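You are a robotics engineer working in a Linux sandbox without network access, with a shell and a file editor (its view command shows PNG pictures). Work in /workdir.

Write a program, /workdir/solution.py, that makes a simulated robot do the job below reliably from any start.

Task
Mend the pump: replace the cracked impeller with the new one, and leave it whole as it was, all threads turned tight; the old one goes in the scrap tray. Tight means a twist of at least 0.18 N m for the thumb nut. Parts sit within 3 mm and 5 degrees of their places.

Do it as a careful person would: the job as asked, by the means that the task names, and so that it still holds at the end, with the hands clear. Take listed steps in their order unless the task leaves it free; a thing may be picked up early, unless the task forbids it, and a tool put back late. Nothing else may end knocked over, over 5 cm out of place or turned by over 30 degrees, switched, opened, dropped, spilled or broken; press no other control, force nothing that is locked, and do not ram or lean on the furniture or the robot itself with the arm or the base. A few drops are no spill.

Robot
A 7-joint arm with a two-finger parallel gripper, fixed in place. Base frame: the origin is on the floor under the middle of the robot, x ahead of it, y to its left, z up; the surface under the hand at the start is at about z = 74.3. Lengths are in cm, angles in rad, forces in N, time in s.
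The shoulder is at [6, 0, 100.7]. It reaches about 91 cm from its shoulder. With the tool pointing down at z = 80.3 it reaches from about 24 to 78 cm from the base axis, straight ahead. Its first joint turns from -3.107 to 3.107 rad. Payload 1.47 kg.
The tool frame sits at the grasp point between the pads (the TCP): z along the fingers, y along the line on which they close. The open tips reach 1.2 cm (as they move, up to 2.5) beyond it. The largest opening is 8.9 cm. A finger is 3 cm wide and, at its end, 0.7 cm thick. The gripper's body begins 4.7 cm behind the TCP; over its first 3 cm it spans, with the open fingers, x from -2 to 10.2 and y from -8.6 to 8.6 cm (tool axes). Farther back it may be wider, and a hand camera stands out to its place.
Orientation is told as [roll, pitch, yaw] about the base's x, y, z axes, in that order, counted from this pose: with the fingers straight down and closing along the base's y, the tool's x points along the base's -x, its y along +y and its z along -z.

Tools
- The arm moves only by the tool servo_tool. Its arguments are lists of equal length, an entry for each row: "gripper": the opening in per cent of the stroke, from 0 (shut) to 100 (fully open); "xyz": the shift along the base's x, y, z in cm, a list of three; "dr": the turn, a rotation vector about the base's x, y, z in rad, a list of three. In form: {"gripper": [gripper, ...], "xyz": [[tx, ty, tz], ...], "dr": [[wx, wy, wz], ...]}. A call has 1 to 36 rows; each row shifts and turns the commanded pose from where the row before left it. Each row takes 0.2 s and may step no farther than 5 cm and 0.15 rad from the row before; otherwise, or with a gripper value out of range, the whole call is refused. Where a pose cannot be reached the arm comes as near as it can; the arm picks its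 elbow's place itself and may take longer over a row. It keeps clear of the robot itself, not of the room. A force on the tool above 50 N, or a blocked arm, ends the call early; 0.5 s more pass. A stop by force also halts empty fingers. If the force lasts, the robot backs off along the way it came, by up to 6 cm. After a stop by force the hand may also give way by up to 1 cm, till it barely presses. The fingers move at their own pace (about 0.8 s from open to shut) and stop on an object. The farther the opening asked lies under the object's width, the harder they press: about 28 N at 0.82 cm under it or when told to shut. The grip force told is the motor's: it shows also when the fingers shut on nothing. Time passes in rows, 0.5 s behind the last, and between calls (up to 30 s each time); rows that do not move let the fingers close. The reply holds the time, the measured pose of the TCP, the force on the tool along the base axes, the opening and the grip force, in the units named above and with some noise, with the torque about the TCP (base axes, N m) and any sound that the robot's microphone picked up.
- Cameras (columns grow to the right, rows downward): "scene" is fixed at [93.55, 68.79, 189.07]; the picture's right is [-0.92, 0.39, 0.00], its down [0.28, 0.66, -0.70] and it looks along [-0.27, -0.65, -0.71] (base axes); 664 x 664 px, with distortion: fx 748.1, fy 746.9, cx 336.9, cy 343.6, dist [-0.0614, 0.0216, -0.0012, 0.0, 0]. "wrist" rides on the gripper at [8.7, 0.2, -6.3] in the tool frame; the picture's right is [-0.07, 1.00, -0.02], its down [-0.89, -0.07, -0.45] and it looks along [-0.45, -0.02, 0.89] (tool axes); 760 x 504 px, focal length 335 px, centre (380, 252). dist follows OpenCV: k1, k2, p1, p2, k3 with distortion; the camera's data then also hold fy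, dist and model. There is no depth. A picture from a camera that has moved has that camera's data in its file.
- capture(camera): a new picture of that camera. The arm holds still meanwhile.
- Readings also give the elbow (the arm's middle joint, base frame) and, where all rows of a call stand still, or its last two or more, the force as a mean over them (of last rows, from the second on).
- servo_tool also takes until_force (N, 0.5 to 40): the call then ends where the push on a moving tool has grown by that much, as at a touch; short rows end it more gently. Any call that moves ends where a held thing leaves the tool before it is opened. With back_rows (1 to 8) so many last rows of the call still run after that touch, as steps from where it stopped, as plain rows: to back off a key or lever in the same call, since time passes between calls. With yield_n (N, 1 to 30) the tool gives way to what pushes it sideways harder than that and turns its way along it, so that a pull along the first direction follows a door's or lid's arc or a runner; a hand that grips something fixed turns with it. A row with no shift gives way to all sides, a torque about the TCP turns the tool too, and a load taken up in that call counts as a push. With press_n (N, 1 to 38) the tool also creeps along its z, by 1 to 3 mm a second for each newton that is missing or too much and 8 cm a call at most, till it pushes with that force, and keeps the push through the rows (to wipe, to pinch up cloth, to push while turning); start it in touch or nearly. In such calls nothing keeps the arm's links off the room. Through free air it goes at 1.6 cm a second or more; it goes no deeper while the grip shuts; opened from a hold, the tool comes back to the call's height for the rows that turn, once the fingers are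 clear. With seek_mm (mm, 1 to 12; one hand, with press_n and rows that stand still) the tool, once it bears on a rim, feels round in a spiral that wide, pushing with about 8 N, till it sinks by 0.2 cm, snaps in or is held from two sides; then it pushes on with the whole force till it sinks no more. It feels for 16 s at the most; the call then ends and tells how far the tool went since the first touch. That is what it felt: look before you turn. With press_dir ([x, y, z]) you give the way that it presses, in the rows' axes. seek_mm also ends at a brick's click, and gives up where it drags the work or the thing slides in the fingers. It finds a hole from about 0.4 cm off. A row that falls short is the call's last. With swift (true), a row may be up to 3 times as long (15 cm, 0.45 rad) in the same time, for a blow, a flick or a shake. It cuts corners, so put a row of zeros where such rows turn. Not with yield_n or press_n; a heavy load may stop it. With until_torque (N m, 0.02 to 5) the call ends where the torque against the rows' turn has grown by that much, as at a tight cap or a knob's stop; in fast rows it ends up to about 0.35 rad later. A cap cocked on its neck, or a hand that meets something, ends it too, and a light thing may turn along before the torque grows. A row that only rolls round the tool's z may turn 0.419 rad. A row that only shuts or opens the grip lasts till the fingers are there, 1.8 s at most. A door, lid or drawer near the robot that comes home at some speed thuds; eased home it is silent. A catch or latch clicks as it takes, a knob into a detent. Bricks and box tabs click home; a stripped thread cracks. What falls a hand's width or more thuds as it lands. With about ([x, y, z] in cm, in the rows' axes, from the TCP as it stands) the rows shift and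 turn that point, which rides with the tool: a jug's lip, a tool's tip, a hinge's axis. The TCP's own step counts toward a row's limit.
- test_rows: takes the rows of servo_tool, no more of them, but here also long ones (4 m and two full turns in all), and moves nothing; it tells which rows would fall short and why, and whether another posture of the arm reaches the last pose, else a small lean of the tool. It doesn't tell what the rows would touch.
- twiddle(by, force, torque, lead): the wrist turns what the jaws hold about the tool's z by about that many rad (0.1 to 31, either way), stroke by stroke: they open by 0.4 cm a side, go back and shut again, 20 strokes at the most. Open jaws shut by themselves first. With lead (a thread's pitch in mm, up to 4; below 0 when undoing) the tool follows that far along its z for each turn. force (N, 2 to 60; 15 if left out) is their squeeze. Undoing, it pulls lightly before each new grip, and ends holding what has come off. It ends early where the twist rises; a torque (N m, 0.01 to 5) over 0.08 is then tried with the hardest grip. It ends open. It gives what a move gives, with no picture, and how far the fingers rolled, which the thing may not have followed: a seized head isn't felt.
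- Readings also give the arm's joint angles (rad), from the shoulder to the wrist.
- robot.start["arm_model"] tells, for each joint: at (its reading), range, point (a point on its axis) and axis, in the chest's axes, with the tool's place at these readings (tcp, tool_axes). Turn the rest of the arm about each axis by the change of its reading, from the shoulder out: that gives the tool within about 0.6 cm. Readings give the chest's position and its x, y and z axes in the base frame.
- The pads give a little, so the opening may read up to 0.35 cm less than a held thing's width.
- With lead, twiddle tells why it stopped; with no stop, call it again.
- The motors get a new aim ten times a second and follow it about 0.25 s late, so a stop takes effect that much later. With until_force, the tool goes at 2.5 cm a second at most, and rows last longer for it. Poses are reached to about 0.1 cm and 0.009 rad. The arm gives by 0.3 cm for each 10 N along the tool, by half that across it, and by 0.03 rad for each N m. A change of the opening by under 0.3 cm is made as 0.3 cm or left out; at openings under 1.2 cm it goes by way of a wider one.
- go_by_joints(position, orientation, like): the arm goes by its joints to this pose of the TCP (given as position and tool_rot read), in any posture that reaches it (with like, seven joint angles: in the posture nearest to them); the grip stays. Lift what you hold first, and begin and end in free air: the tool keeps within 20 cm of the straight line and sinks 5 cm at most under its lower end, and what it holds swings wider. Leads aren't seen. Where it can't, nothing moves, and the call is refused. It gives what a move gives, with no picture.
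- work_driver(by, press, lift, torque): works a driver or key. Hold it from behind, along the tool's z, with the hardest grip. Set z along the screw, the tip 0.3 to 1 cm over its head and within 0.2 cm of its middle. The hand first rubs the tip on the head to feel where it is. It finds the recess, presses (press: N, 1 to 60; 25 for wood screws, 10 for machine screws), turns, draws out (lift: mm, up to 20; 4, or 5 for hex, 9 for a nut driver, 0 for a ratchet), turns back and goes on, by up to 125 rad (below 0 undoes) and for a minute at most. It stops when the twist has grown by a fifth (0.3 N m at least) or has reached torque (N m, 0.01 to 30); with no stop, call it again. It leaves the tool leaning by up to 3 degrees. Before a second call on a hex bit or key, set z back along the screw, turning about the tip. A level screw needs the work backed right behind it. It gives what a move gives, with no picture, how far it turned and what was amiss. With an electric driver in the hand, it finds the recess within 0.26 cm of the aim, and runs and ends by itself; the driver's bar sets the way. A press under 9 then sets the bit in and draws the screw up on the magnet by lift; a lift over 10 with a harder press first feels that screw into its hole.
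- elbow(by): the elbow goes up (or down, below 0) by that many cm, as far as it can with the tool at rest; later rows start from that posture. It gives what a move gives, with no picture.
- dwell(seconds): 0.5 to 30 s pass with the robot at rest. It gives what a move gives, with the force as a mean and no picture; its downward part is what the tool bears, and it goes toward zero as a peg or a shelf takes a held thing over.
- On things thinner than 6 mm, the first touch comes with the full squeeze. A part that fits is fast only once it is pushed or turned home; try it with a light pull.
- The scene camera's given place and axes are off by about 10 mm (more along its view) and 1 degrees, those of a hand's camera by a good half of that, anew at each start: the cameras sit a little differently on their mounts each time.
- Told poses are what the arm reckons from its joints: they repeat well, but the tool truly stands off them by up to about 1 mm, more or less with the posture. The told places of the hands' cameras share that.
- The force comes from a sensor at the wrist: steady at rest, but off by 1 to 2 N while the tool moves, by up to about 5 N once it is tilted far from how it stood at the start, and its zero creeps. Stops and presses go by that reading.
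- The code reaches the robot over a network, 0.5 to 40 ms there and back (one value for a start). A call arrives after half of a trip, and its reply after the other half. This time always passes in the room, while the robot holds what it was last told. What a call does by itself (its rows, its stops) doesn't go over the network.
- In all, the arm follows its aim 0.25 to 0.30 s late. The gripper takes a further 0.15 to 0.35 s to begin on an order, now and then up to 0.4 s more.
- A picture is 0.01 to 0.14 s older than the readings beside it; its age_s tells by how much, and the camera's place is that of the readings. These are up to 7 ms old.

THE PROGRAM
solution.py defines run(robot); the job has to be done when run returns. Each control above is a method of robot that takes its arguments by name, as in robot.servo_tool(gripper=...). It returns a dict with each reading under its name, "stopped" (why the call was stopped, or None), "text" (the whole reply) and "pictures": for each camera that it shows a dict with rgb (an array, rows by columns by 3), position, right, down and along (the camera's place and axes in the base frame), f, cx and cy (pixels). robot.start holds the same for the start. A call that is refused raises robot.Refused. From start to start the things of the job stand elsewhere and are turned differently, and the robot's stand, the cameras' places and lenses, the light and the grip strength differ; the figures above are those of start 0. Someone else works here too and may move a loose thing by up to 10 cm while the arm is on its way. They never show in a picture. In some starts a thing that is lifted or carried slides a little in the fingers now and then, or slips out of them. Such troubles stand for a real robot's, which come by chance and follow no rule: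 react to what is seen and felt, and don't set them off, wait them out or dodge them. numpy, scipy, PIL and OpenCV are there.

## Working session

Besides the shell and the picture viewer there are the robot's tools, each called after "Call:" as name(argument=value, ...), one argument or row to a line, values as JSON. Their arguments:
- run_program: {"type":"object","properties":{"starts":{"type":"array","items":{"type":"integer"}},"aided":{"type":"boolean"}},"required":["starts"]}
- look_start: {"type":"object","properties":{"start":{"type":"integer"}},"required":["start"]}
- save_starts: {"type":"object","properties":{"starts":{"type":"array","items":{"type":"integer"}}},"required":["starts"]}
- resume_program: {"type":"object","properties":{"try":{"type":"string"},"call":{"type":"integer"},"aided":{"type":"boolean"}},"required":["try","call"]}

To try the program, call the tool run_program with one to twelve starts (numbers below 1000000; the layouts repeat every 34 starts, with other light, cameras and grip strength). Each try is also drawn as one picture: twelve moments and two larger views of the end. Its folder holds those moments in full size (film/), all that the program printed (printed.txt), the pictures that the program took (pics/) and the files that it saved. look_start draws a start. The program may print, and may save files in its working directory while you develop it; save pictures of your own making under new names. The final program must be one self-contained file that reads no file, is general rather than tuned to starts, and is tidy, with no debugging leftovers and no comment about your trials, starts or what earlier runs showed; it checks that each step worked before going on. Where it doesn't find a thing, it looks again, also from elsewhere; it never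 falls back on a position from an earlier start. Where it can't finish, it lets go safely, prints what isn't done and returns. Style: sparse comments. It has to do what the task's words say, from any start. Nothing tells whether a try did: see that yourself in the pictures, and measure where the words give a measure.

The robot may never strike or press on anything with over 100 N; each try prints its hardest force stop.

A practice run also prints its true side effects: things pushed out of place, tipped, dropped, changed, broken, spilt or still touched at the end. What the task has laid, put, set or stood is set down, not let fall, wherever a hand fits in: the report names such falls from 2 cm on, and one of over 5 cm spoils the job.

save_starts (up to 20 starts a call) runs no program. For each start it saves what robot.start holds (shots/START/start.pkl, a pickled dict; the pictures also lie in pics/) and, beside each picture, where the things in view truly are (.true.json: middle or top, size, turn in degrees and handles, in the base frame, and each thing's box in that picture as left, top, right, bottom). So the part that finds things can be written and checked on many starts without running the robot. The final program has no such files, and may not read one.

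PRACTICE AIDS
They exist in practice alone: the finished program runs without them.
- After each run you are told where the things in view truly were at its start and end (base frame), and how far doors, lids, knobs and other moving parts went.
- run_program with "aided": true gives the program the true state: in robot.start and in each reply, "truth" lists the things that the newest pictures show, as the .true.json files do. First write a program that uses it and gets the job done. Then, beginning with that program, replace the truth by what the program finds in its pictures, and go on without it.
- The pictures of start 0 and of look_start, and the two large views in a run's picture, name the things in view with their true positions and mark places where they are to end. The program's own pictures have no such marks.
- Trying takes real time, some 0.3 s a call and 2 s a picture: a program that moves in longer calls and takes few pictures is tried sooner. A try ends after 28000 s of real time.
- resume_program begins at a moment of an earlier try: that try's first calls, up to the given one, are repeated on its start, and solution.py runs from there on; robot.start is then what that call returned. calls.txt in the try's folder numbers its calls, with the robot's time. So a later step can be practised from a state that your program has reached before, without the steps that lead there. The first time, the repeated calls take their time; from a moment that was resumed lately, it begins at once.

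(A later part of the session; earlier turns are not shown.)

```bash
cd /workdir; ls -la . src src_bak2 dev; wc -l src/*.py; cat src/p1_shapes.py src/p2_parts.py
```

```text
.:
total 108
drwxr-xr-x 11 agent agent  4096 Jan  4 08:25 .
drwxr-xr-x 22 root  root   4096 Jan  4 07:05 ..
drwxr-xr-x  2 agent agent  4096 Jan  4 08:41 dev
drwxr-xr-x  2 agent agent  4096 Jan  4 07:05 pics
drwxr-xr-x 69 agent agent  4096 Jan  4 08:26 runs
drwxr-xr-x 36 agent agent  4096 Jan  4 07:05 shots
-rw-r--r--  1 agent agent 64382 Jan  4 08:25 solution.py
drwxr-xr-x  2 agent agent  4096 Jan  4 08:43 src
drwxr-xr-x  2 agent agent  4096 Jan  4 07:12 src_bak1
drwxr-xr-x  2 agent agent  4096 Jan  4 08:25 src_bak2
drwxr-xr-x  3 agent agent  4096 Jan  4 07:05 start0
drwxr-xr-x  2 agent agent  4096 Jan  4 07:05 v

dev:
total 160
drwxr-xr-x  2 agent agent 4096 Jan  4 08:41 .
drwxr-xr-x 11 agent agent 4096 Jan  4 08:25 ..
-rw-r--r--  1 agent agent 1680 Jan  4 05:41 D.json
-rw-r--r--  1 agent agent 3607 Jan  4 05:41 ba.py
-rw-r--r--  1 agent agent 2996 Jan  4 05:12 base0.py
-rw-r--r--  1 agent agent 3658 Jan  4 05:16 base1.py
-rwxr-xr-x  1 agent agent  314 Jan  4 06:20 build.sh
-rw-r--r--  1 agent agent  387 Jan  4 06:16 cal1.pkl
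-rw-r--r--  1 agent agent  387 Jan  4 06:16 cal10.pkl
-rw-r--r--  1 agent agent  387 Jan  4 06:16 cal11.pkl
-rw-r--r--  1 agent agent  387 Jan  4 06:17 cal16.pkl
-rw-r--r--  1 agent agent  387 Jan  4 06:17 cal19.pkl
-rw-r--r--  1 agent agent  387 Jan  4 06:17 cal2.pkl
-rw-r--r--  1 agent agent  387 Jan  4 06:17 cal24.pkl
-rw-r--r--  1 agent agent  387 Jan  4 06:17 cal26.pkl
-rw-r--r--  1 agent agent  387 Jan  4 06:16 cal4.pkl
-rw-r--r--  1 agent agent 3819 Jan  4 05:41 dims.py
-rw-r--r--  1 agent agent 2972 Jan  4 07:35 lib.py
-rw-r--r--  1 agent agent  592 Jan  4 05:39 m0.py
-rw-r--r--  1 agent agent  374 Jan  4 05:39 m1.py
-rw-r--r--  1 agent agent  667 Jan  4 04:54 mont.py
-rw-r--r--  1 agent agent  176 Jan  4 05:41 mount0.npy
-rw-r--r--  1 agent agent 5987 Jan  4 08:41 rest21.pkl
-rwxr-xr-x  1 agent agent  234 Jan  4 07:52 short.sh
-rw-r--r--  1 agent agent  805 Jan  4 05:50 t1.py
-rw-r--r--  1 agent agent 1688 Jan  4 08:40 t10.py
-rw-r--r--  1 agent agent  285 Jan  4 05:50 t2.py
-rw-r--r--  1 agent agent 1264 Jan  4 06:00 t3.py
-rw-r--r--  1 agent agent  730 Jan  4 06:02 t4.py
-rw-r--r--  1 agent agent 1213 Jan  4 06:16 t5.py
-rw-r--r--  1 agent agent 1227 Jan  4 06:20 t6.py
-rw-r--r--  1 agent agent  615 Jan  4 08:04 t7.py
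-rw-r--r--  1 agent agent 3832 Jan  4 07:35 t8.py
-rw-r--r--  1 agent agent 1465 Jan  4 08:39 t9.py
-rw-r--r--  1 agent agent 4090 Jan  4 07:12 tail.py
-rw-r--r--  1 agent agent 1272 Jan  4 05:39 tools.py
-rw-r--r--  1 agent agent  125 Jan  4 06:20 x1.py
-rw-r--r--  1 agent agent   97 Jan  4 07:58 x2.py
-rw-r--r--  1 agent agent 2290 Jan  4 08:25 x3.py

src:
total 76
drwxr-xr-x  2 agent agent  4096 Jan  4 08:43 .
drwxr-xr-x 11 agent agent  4096 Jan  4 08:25 ..
-rw-r--r--  1 agent agent  7125 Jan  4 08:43 p1_shapes.py
-rw-r--r--  1 agent agent  6185 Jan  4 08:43 p2_parts.py
-rw-r--r--  1 agent agent 12214 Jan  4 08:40 p3_vision.py
-rw-r--r--  1 agent agent  3469 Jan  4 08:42 p4_table.py
-rw-r--r--  1 agent agent  7438 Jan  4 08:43 p5_arm.py
-rw-r--r--  1 agent agent  8630 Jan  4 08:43 p5b_bench.py
-rw-r--r--  1 agent agent 13041 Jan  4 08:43 p6_job.py

src_bak2:
total 76
drwxr-xr-x  2 agent agent  4096 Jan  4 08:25 .
drwxr-xr-x 11 agent agent  4096 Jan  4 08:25 ..
-rw-r--r--  1 agent agent  6152 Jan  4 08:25 p1_shapes.py
-rw-r--r--  1 agent agent  4426 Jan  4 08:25 p2_parts.py
-rw-r--r--  1 agent agent 11914 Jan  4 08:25 p3_vision.py
-rw-r--r--  1 agent agent  3157 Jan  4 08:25 p4_table.py
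-rw-r--r--  1 agent agent  7195 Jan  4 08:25 p5_arm.py
-rw-r--r--  1 agent agent 25158 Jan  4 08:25 p6_job.py
  196 src/p1_shapes.py
  162 src/p2_parts.py
  241 src/p3_vision.py
   72 src/p4_table.py
  174 src/p5_arm.py
  167 src/p5b_bench.py
  270 src/p6_job.py
 1282 total
"""Mends the pump: strips it, changes the impeller and builds it up again."""
from collections import namedtuple
from copy import copy
from functools import cached_property
from itertools import chain, islice, product

import cv2
import numpy as np
from scipy import ndimage
from scipy.optimize import least_squares
from scipy.spatial.transform import Rotation

UP = np.array([0.0, 0.0, 1.0])
TOOL_DOWN = np.diag([-1.0, 1.0, -1.0])
STROKE = 8.88


def turn(vector):
    return Rotation.from_rotvec(vector).as_matrix()


def rotation_vector(matrix):
    return Rotation.from_matrix(matrix).as_rotvec()


def yaw_matrix(yaw):
    return turn(UP * yaw)


def heading(yaw):
    return np.array([np.cos(yaw), np.sin(yaw), 0.0])


def wrap(angle, period=2 * np.pi):
    return (angle + period / 2) % period - period / 2


def unit(v):
    return v / np.maximum(np.linalg.norm(v, axis=-1, keepdims=True), 1e-9)


def at_height(point, z):
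    return np.array([point[0], point[1], z], float)


def flat_distance(a, b):
    return float(np.hypot(a[0] - b[0], a[1] - b[1]))


def finger_reach(gap):
    """How far the fingertips stand beyond the TCP at this opening."""
    return float(np.interp(gap, [0, 1.8, 2.7, 4.0, 5.3, 7.1, 8.9],
                           [2.35, 2.44, 2.44, 2.33, 2.15, 1.76, 1.15]))


class Pose:
    def __init__(self, position, rotation=0.0, scale=1.0):
        self.p = np.array(position, float)
        self.R = yaw_matrix(rotation) if np.isscalar(rotation) else np.array(rotation, float)
        self.scale = scale

    @property
    def yaw(self):
        return float(np.arctan2(self.R[1, 0] - self.R[0, 1], self.R[0, 0] + self.R[1, 1]))

    @property
    def tilt(self):
        return float(np.arccos(np.clip(self.R[2, 2], -1, 1)))

    def to_world(self, points):
        return self.p + self.scale * np.asarray(points, float) @ self.R.T

    def to_local(self, points):
        return (np.asarray(points, float) - self.p) @ self.R / self.scale

    def compose(self, other):
        return Pose(self.to_world(other.p), self.R @ other.R, self.scale * other.scale)

    def inverse(self):
        return Pose(self.to_local(np.zeros(3)), self.R.T, 1 / self.scale)

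    def shifted(self, shift):
        return Pose(self.p + shift, self.R, self.scale)

    def spun(self, angle):
        return Pose(self.p, self.R @ yaw_matrix(angle), self.scale)

    def nudged(self, step):
        """Shifted (0:3), turned (3:6) in its own axes, and scaled (6)."""
        return Pose(self.p + self.R @ step[:3], self.R @ turn(step[3:6]), self.scale * (1 + step[6]))


def hand_yaw(tool):
    return Pose(tool.p, tool.R @ TOOL_DOWN).yaw


# ---------------------------------------------------------------- shapes

class Shape:
    """Sample points on a thing's edges, and the solids that may hide them."""

    def __init__(self, spacing=0.25):
        self.spacing = spacing
        self.rows = np.zeros((0, 8))  # point, tangent, radius of a round outline, coaxial flag
        self.cylinders, self.boxes = [], []
        self.solids_frame = Pose(np.zeros(3))

    def _add(self, points, tangents, radius=0.0, coaxial=False):
        extra = np.tile([radius, float(coaxial)], (len(points), 1))
        self.rows = np.vstack([self.rows, np.hstack([points, tangents, extra])])

    def ring(self, x, z, r, y=0.0):
        count = 4 * max(4, round(1.5 * np.sqrt(r) / self.spacing))
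        a = (np.arange(count) + 0.5) * 2 * np.pi / count
        self._add(np.c_[x + r * np.cos(a), y + r * np.sin(a), np.full(count, z)],
                  np.c_[-np.sin(a), np.cos(a), np.zeros(count)], coaxial=x == 0 and y == 0)

    def line(self, a, b, count, radius=0.0):
        a, b = np.array(a, float), np.array(b, float)
        t = (np.arange(count)[:, None] + 1) / (count + 1)
        self._add(a + t * (b - a), np.tile(unit(b - a), (count, 1)), radius)

    def outline(self, corners, z, count):
        for a, b in zip(corners, np.roll(corners, 1, axis=0)):
            self.line([*a, z], [*b, z], count)

    def rod(self, a, b, r, count):
        self.line(a, b, count, r)
        self.line(a, b, count, -r)

    def cylinder(self, x, r, low, high, foot=False):
        self.cylinders.append((x, r, low, high))
        self.ring(x, high, r)
        if foot:
            self.ring(x, low, r)

    def box(self, low, high):
        self.boxes.append((np.array(low, float), np.array(high, float)))

    def include(self, other, x=0.0, z=0.0):
        shift = np.array([x, 0.0, z])
        rows = other.rows.copy()
        rows[:, :3] += shift
        rows[:, 7] *= x == 0
        self.rows = np.vstack([self.rows, rows])
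        self.cylinders += [(cx + x, r, low + z, high + z) for cx, r, low, high in other.cylinders]
        self.boxes += [(low + shift, high + shift) for low, high in other.boxes]

    def only(self, chosen):
        shape = copy(self)
        shape.rows = self.rows[chosen]
        return shape

    def moved(self, frame):
        shape = copy(self)
        coaxial = self.rows[:, 7] * (abs(frame.R[2, 2]) > 0.999)
        shape.rows = np.c_[frame.to_world(self.rows[:, :3]), self.rows[:, 3:6] @ frame.R.T, self.rows[:, 6], coaxial]
        shape.solids_frame = frame
        return shape

    def distance(self, points):
        """Roughly how far each point is outside the solids."""
        p = self.solids_frame.to_local(points)
        gaps = [np.maximum(low - p, p - high).max(-1) for low, high in self.boxes]
        gaps += [np.max([np.hypot(p[..., 0] - x, p[..., 1]) - r, low - p[..., 2], p[..., 2] - high], axis=0)
                 for x, r, low, high in self.cylinders]
        return np.min(gaps, axis=0)

    def hides(self, points, eye, slack=0.04):
        """Which points lie in or behind a solid, seen from eye (all in the shape's frame)."""
        points, eye = self.solids_frame.to_local(points), self.solids_frame.to_local(eye)
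        d = eye - points
        (px, py, pz), (dx, dy, dz) = points.T, np.where(np.abs(d) < 1e-9, 1e-9, d).T
        hidden = np.zeros(len(points), bool)
        if self.cylinders:
            x, r, low, high = np.array(self.cylinders).T[:, :, None]
            a, b = (low + slack - pz) / dz, (high - slack - pz) / dz
            first, last = np.maximum(np.minimum(a, b), 0), np.minimum(np.maximum(a, b), 1)
            t = np.clip(-((px - x) * dx + py * dy) / (dx * dx + dy * dy), first, last)
            hidden |= ((first < last) & (np.hypot(px - x + t * dx, py + t * dy) < r - slack)).any(0)
        if self.boxes:
            low, high = np.array(self.boxes).transpose(1, 2, 0)[..., None]
            p, d = np.array([px, py, pz])[:, None], np.array([dx, dy, dz])[:, None]
            a, b = (low + slack - p) / d, (high - slack - p) / d
            hidden |= (np.maximum(np.minimum(a, b).max(0), 0) < np.minimum(np.maximum(a, b).min(0), 1)).any(0)
        return hidden

    def seen_from(self, eye):
        points, tangents = self.rows[:, :3], self.rows[:, 3:6]
        return points + self.rows[:, 6:7] * unit(np.cross(tangents, eye - points)), tangents


def rectangle(x, y):
    return np.array([[x, y], [-x, y], [-x, -y], [x, -y]])


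# ---------------------------------------------------------------- the pump's parts
# Nominal sizes; the pump's true scale is measured. A part's frame is at the middle of its
# foot, with x along the line of the studs (the impeller's: along its bore).

STUD, STUD_TOP = 6.4, 15.8
PLATE, IMPELLER_SEAT, SHAFT_TOP = 12.23, 12.45, 14.07
BODY, EAR = 2.29, 0.49
BOARD = (10.0, 8.0, 1.12)
SPOUT = (-1.21, -8.46)
TRAY, TRAY_FLOOR = (12.0, 10.0, 2.5), 0.4


def nut_shape():
    shape = Shape(0.2)
    shape.cylinder(0, 1.295, 0.65, 1.59, foot=True)
    shape.ring(0, 1.61, 0.302)
    shape.rod(0.55 * UP, 1.7 * UP, 1.295, 4)
    shape.cylinder(0, 0.79, 0.03, 0.61, foot=True)
    shape.ring(0, 0, 0.41)
    shape.rod(0 * UP, 0.6 * UP, 0.79, 2)
    return shape


def strainer_shape():
    shape = Shape()
    shape.cylinder(0, 2.5, 0, 2.715)
    shape.cylinder(0, 3.01, 0, 0.22)
    shape.box([-6, -0.59, 0], [6, 0.59, EAR + 0.1])
    for side in (-1, 1):
        shape.cylinder(side * STUD, 1.087, 0, EAR)
        shape.ring(side * STUD, EAR, 0.333)
        for y in (-0.593, 0.593):
            shape.line([side * 3.0, y, EAR], [side * 5.4, y, EAR], 7)
    return shape


def housing_shape():
    shape = Shape()
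    shape.cylinder(0, 4.007, 0, BODY, foot=True)
    shape.cylinder(0, 1.893, 0, 3.706)
    shape.ring(0, 3.706, 1.463)
    for side in (-1, 1):
        shape.cylinder(side * STUD, 1.004, 0, BODY, foot=True)
        shape.ring(side * STUD, BODY, 0.33)
        shape.box([side * 4.8 - 1, -0.61, 0], [side * 4.8 + 1, 0.61, BODY + 0.1])
        for y in (-0.608, 0.608):
            shape.line([side * 4.0, y, BODY], [side * 5.6, y, BODY], 5)
    x, end = SPOUT
    shape.rod([x, -4.2, 1.19], [x, end, 1.19], 1.145, 12)
    shape.box([x - 0.8, end, 0.5], [x + 0.8, -3.6, 1.9])
    return shape


def impeller_shape():
    shape = Shape()
    shape.outline(rectangle(0.461, 0.327), 2.63, 5)
    shape.cylinder(0, 2.895, 0, 0.305, foot=True)
    shape.cylinder(0, 0.905, 0, 2.53)
    shape.cylinder(0, 0.808, 0, 2.63)
    for k in range(6):
        vane = [r * heading(k * np.pi / 3 + a) + 1.53 * UP for r, a in ((1, -0.018), (1.96, 0.083), (2.85, 0.333))]
        for a, b in zip(vane, vane[1:]):
            side = 0.13 * np.cross(UP, unit(b - a))
            shape.line(a + side, b + side, 3)
            shape.line(a - side, b - side, 3)
    return shape


def motor_shape():
    shape = Shape()
    shape.cylinder(0, 5.99, 11.06, PLATE, foot=True)
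    shape.cylinders.append((0, 5.3, 0, 11.5))
    shape.outline(rectangle(*BOARD[:2]), BOARD[2], 20)
    shape.box([-BOARD[0], -BOARD[1], -5], BOARD)
    for side in (-1, 1):
        shape.box([side * 6.3 - 0.9, -4, 0], [side * 6.3 + 0.9, 4, 6.1])
        shape.box([side * 6.39 - 1.39, -1.42, 11.3], [side * 6.39 + 1.39, 1.42, PLATE + 0.1])
        shape.line([side * 7.78, -0.9, PLATE], [side * 7.78, 0.9, PLATE], 4)
        for y in (-1.42, 1.42):
            shape.line([side * 6.0, y, PLATE], [side * 7.4, y, PLATE], 4)
    return shape


def tray_shape():
    shape = Shape()
    x, y, z = np.multiply(TRAY, [0.5, 0.5, 1])
    for side in (-1, 1):
        shape.box([side * (x - 0.4) - 0.4, -y, 0], [side * (x - 0.4) + 0.4, y, z])
        shape.box([-x, side * (y - 0.4) - 0.4, 0], [x, side * (y - 0.4) + 0.4, z])
    return shape


class Stance:
    """A way for a thing to rest, in an upright frame on the support under the place to grip.
    period: the turn after which it is the same; width, tips: the grip's size and the fingertips'
    height; aliases: turns that look alike; detail: picks the edge points that tell these apart."""

    def __init__(self, shape, period, width=0.0, tips=0.0, aliases=(0.0,), detail=None):
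        self.shape, self.period, self.width, self.tips, self.aliases = shape, period, width, tips, aliases
        self.detail = shape.only(detail(*shape.rows[:, :2].T)) if detail else shape
        self.height = shape.rows[:, 2].max()
        self.span = np.linalg.norm(shape.rows[:, :2], axis=1).max()
        self.tilt = self.waist = 0.0


def toppled(shape, tilt, waist, width, period=2 * np.pi, spin=0.0):
    """The stance of a thing turned about y by tilt, to be gripped round its axis at the waist."""
    turned = turn([0, tilt, 0]) @ yaw_matrix(spin)
    frame = Pose(-waist * turned[:, 2], turned)
    lift = -frame.to_world(shape.rows[:, :3])[:, 2].min()
    stance = Stance(shape.moved(frame.shifted(lift * UP)), period, width, max(lift - 0.9, 0.3))
    stance.tilt, stance.waist = tilt, lift
    return stance


class Part:
    def __init__(self, name, stances, x, z):
        self.name, self.stances, self.seat = name, stances, Pose([x, 0, z])
        self.upright = self.stance = stances[0]
        self.pose = self.in_hand = self.colour = None
        self.misses = []  # places where it was thought to be, and was not


def on_spout(x, y):
    return (y < -4.1) & (x == SPOUT[0])


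def make_nut(side):
    shape = nut_shape()
    stances = [Stance(shape, 0.0, 2.56, 0.35), toppled(shape, np.pi, 1.13, 2.56, 0.0),
               toppled(shape, np.pi / 2, 1.13, 2.56), toppled(shape, 0.89, 1.13, 2.56)]
    return Part("thumb nut", stances, side * STUD, PLATE + BODY + EAR)


def make_strainer():
    underside = strainer_shape()
    underside.ring(0, 0, 3.01)
    underside.ring(0, 0, 2.1)
    underside.rows[underside.rows[:, 2] == EAR, 2] = 0
    stances = [Stance(strainer_shape(), np.pi, 5.2, 1.0), toppled(underside, np.pi, 0.1, 6.0, np.pi)]
    return Part("strainer", stances, 0, PLATE + BODY)


def make_housing():
    return Part("housing", [Stance(housing_shape(), 2 * np.pi, 3.8, BODY + 0.22, (0.0, np.pi), on_spout)], 0, PLATE)


def make_impeller(name):
    shape = impeller_shape()
    rings = shape.only(shape.rows[:, 7] > 0)
    stances = [Stance(shape, np.pi, 1.83, 1.67, (0.0, np.pi / 3, -np.pi / 3), lambda x, y: np.hypot(x, y) < 0.6),
               toppled(rings, 2.56, 0.15, 5.75)]
    return Part(name, stances, 0, IMPELLER_SEAT)


def make_pump(parts):
    shape = motor_shape()
    for part in parts:
        shape.include(part.upright.shape, part.seat.p[0], part.seat.p[2])
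    return Stance(shape, 2 * np.pi, aliases=(0.0, np.pi), detail=on_spout)
```

```bash
cd /workdir; cat src/p3_vision.py
```

```text
# ---------------------------------------------------------------- pictures

def fingers_shape(gap):
    """The fingers and their links, generously, in the tool's frame."""
    shape, tip = Shape(), finger_reach(gap)
    for side in (-1, 1):
        for width, half, end in ((1.0, 1.7, tip + 0.2), (1.8, 1.8, tip - 1.6), (5.5, 2.2, tip - 3.6)):
            y = sorted([side * (gap / 2 - 0.1), side * (gap / 2 + width)])
            shape.box([-half, y[0], -7.0], [half, y[1], end])
    return shape


class View:
    """A picture with its camera, and the hand as it stood then."""

    def __init__(self, picture, tool=None, gap=STROKE, mount=None):
        self.rgb = np.asarray(picture["rgb"], np.uint8)
        self.told = Pose(picture["position"],
                         np.column_stack([picture[k] for k in ("right", "down", "along")]))
        self.focal = np.array([picture["f"], picture.get("fy", picture["f"])], float)
        self.centre = np.array([picture["cx"], picture["cy"]], float) - 0.5
        self.lens = np.array(picture.get("dist", np.zeros(5)), float)
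        self.size = np.array(self.rgb.shape[1::-1])
        self.tool, self.gap = tool, gap
        self.mount = np.zeros(6) if mount is None else mount
        self.tone = np.log(cv2.GaussianBlur(self.rgb.astype(np.float32), (0, 0), 0.7) + 25)

    def camera(self, mount=None):
        return self.told.nudged(np.r_[self.mount if mount is None else mount, 0])

    def project(self, points, camera=None):
        q = (camera or self.camera()).to_local(points)
        xy = q[..., :2] / np.maximum(q[..., 2:], 0.1)
        if self.lens.any():
            k1, k2, p1, p2, k3 = self.lens
            x, y = np.clip(xy[..., 0], -2, 2), np.clip(xy[..., 1], -2, 2)
            r2 = x * x + y * y
            k = 1 + r2 * (k1 + r2 * (k2 + r2 * k3))
            xy = np.stack([x * k + 2 * p1 * x * y + p2 * (r2 + 2 * x * x),
                           y * k + 2 * p2 * x * y + p1 * (r2 + 2 * y * y)], -1)
        return xy * self.focal + self.centre

    def shows(self, points, margin=3):
        """Which points are in the frame and not behind the fingers."""
        px = self.project(points)
        inside = ((px > margin) & (px < self.size - 1 - margin)).all(-1)
        if self.tool is not None:
            eye = self.tool.to_local(self.camera().p)
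            inside &= ~fingers_shape(self.gap).hides(self.tool.to_local(points), eye)
        return inside

    def sample(self, image, px):
        px = px.astype(np.float32)
        return cv2.remap(image, px[..., 0], px[..., 1], cv2.INTER_LINEAR, borderMode=cv2.BORDER_REPLICATE)

    @cached_property
    def edge_field(self):
        """Edge direction as a double-angle vector, of length up to 1."""
        gx = cv2.Sobel(self.tone, cv2.CV_32F, 1, 0, scale=1 / 8)
        gy = cv2.Sobel(self.tone, cv2.CV_32F, 0, 1, scale=1 / 8)
        parts = np.dstack([(gx * gx - gy * gy).mean(2), (2 * gx * gy).mean(2), (gx * gx + gy * gy).mean(2)])
        parts = cv2.GaussianBlur(parts, (0, 0), 1.5)
        return parts[..., :2] / (parts[..., 2:] + 4 * np.median(parts[..., 2]) + 3e-5)


class Edges:
    """The edge points of a shape that a view should show."""

    def __init__(self, view, shape, pose):
        eye = pose.to_local(view.camera().p)
        points, tangents = shape.seen_from(eye)
        self.keep = ~shape.hides(points, eye) & view.shows(pose.to_world(points))
        self.view, self.points, self.tangents = view, points[self.keep], tangents[self.keep]
        self.px = view.project(pose.to_world(self.points))
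        self.along = unit(view.project(pose.to_world(self.points + 0.02 * self.tangents)) - self.px)
        self.normal = self.along[:, ::-1] * [1, -1]

    def match(self, reach):
        """Offset to the likeliest picture edge across each point, and its clearness (0 to 1)."""
        if not len(self.px):
            return np.zeros(0), np.zeros(0)
        steps = np.arange(-np.ceil(reach) - 1.5, np.ceil(reach) + 1.6, 0.5)
        across = self.px[:, None] + steps[:, None] * self.normal[:, None]
        profile = np.mean([self.view.sample(self.view.tone, across + k * self.along[:, None])
                           for k in (-2, -1, 0, 1, 2)], 0)
        slope = np.sqrt(((profile[:, 2:] - profile[:, :-2]) ** 2).mean(2))
        left, middle, right = slope[:, :-2], slope[:, 1:-1], slope[:, 2:]
        offset = steps[2:-2] + 0.25 * (right - left) / np.maximum(2 * middle - left - right, 1e-6)
        clear = np.where((middle >= left) & (middle > right), middle ** 2 / (middle ** 2 + 0.02 ** 2), 0)
        merit = clear * np.sqrt(middle) * np.exp(-0.5 * (offset / (0.6 * reach)) ** 2)
        best = np.arange(len(merit)), merit.argmax(1)
        return np.where(merit[best] > 0, offset[best], 0), np.where(merit[best] > 0, clear[best], 0)


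def fit(views, shape, start, spread, reaches=(7, 6, 5, 4, 4, 3, 3, 2, 2), mount_spread=None):
    """Moves a shape onto the pictures' edges. spread: how far each of Pose.nudged's seven
    values may be off. With mount_spread, the views' shared camera mount is fitted too."""
    spread = np.r_[spread, np.zeros(6) if mount_spread is None else mount_spread]
    free = np.flatnonzero(spread)
    x = np.r_[np.zeros(7), views[0].mount]
    for reach in reaches:
        pose = start.nudged(x)
        normal, gradient = np.diag(spread[free] ** -2.0), -x[free] / spread[free] ** 2
        for view in views:
            edges = Edges(view, shape, pose)
            offset, clear = edges.match(reach)
            columns = []
            for i in free:
                y = x + 1e-4 * (np.arange(13) == i)
                moved = view.project(start.nudged(y).to_world(edges.points), view.camera(y[7:] if i > 6 else None))
                columns.append(((moved - edges.px) * edges.normal).sum(1) / 1e-4)
            jacobian = np.column_stack(columns)
            weight = clear / (1 + (offset / (0.35 * reach)) ** 2)
            normal = normal + jacobian.T @ (jacobian * weight[:, None])
            gradient = gradient + jacobian.T @ (offset * weight)
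        x[free] += np.linalg.solve(normal, gradient)
        if mount_spread is not None:
            views[0].mount[:] = x[7:]
    return start.nudged(x)


def reconcile(sightings, shape, spread, mount_spread):
    """The one upright pose, and the camera mount, that best explain where each view saw the shape."""
    points, first = shape.rows[::20, :3], sightings[0][1]
    start = Pose(first.p, first.yaw, first.scale)
    seen = [view.project(pose.to_world(points)) for view, pose in sightings]
    spread = np.r_[spread, mount_spread]

    def misfit(weights):
        x = weights * spread
        world = start.nudged(x).to_world(points)
        return np.concatenate([(view.project(world, view.camera(x[7:])) - px).ravel()
                               for (view, _), px in zip(sightings, seen)] + [weights])

    x = spread * least_squares(misfit, np.zeros(13), loss="soft_l1").x
    sightings[0][0].mount[:] = x[7:]
    return start.nudged(x)


def agreement(views, shape, pose):
    """The share of a shape's visible edge points that lie on an edge of the pictures."""
    marks = []
    for view in views:
        offset, clear = Edges(view, shape, pose).match(2)
        marks += list(clear * np.exp(-0.5 * (offset / 0.9) ** 2))
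    return float(np.sum(marks) / max(len(marks), 0.3 * len(shape.rows)))


def edge_scores(view, shape, pose, shifts):
    """How well the shape lies on edges, for each shift of it from this pose."""
    edges = Edges(view, shape, pose)
    if len(edges.px) < 4:
        return np.zeros(len(shifts))
    nx, ny = edges.normal.T
    field = view.sample(view.edge_field, view.project(pose.to_world(edges.points) + shifts[:, None]))
    marks = field[..., 0] * (nx * nx - ny * ny) + field[..., 1] * 2 * nx * ny
    return marks.sum(1) / max(len(nx), 0.5 * len(shape.rows))


def square_grid(count, step):
    line = (np.arange(count) - (count - 1) / 2) * step
    return np.array([[x, y, 0.0] for x in line for y in line])


def search(view, stance, near, radius, scales, keep, sketch=None, allowed=None):
    """Likely poses of a stance within radius of near and at its height. The wide search
    goes by the sketch, or else by the rings round an upright axis, and where allowed."""
    rings = stance.shape.rows[:, 7] > 0
    sketch = sketch or (Stance(stance.shape.only(rings), 0.0) if rings.any() else stance)
    yaws = np.arange(0, sketch.period, min(1.4 / sketch.span, 0.42)) if sketch.period else [0.0]
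    eye, level = view.camera().p, near[2] + sketch.shape.rows[:, 2].mean()
    tile, peaks = min(2 * radius, max(0.25 * (eye[2] - level), 1)), []
    for shift in square_grid(int(np.ceil(2 * radius / tile)), tile):
        centre = near + shift
        px = view.project(at_height(centre, level))
        if np.linalg.norm(shift) > radius + tile / 2 or (np.abs(px - view.size / 2) > view.size / 2 + 30).any():
            continue
        step = max(2.2 * np.linalg.norm(at_height(centre, level) - eye) / view.focal[0], 0.06)
        shifts = square_grid(int(np.ceil(tile / step)), step)
        if allowed:
            shifts = shifts[allowed(at_height(centre, level) + shifts)]
        for scale in scales if len(shifts) else []:
            for yaw in yaws:
                scores = edge_scores(view, sketch.shape, Pose(centre, yaw, scale), shifts)
                peaks.append((scores.max(), centre + shifts[scores.argmax()], scale, step))
    found = []
    for _, centre, scale, step in sorted(peaks, key=lambda peak: -peak[0]):
        if len(found) == keep:
            break
        if any(flat_distance(centre, other.p) < 3 * step for other in found):
            continue
        shifts = square_grid(5, 0.6 * step)
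        yaws = np.arange(0, stance.period, np.clip(1.2 * step / stance.span, 0.04, 0.15)) if stance.period else [0.0]
        table = np.array([edge_scores(view, stance.shape, Pose(centre, yaw, scale), shifts) for yaw in yaws])
        i, j = np.unravel_index(table.argmax(), table.shape)
        found.append(Pose(centre + shifts[j], yaws[i], scale))
    return found


def turned_right(views, stance, pose):
    """Of the turns that look alike, the one that the telling detail bears out."""
    return max((pose.spun(alias) for alias in stance.aliases), key=lambda other: agreement(views, stance.detail, other))


def colours(view, points):
    """Two hue values and, counting less, the brightness at each point."""
    red, green, blue = view.sample(view.tone, view.project(points)[None])[0].T
    return np.c_[1.5 * (red - green), green - blue, 0.2 * green]


def colours_inside(view, shape, pose):
    points = shape.rows[:, :3]
    points = pose.to_world(0.75 * points + 0.25 * points.mean(0))
    return colours(view, points)[view.shows(points)]


def likeness(seen, colour):
    return 1 / (1 + (np.linalg.norm(seen - colour, axis=-1) / 0.3) ** 4)


def find_in_hand(view, stance, expected):
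    """A held part's pose, which may have slid or swung between the pads; None if it is not made out."""
    tool, shape = view.tool, stance.shape
    pivot = tool.to_world(UP * (finger_reach(view.gap) - 0.5))
    shifts = square_grid(21, 0.1)[:, [0, 2, 1]] @ tool.R.T
    tried = []
    for swing in np.arange(-6, 7) * 0.06:
        for twist in np.arange(-4, 5) * 0.03 if stance.period else [0.0]:
            turned = turn(tool.R[:, 1] * swing) @ turn(expected.R[:, 2] * twist)
            pose = Pose(pivot + turned @ (expected.p - pivot), turned @ expected.R, expected.scale)
            scores = edge_scores(view, shape, pose, shifts)
            tried.append((scores.max(), pose.shifted(shifts[scores.argmax()])))
    slid = [pose for _, pose in sorted(tried, key=lambda entry: -entry[0])[:4]]
    spin = 0.05 * bool(stance.period)
    steady = [fit([view], shape, start, [0.3, 0.3, 0.3, 0, 0, spin, 0])
              for start in (expected, Pose(slid[0].p, expected.R, expected.scale))]
    loose = [fit([view], shape, start, [0.3, 0.3, 0.3, 0.05, 0.05, spin, 0]) for start in slid]
    merits = [agreement([view], shape, pose) - 0.03 * (pose in loose) for pose in steady + loose]
    return (steady + loose)[np.argmax(merits)] if max(merits) > 0.45 else None
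```

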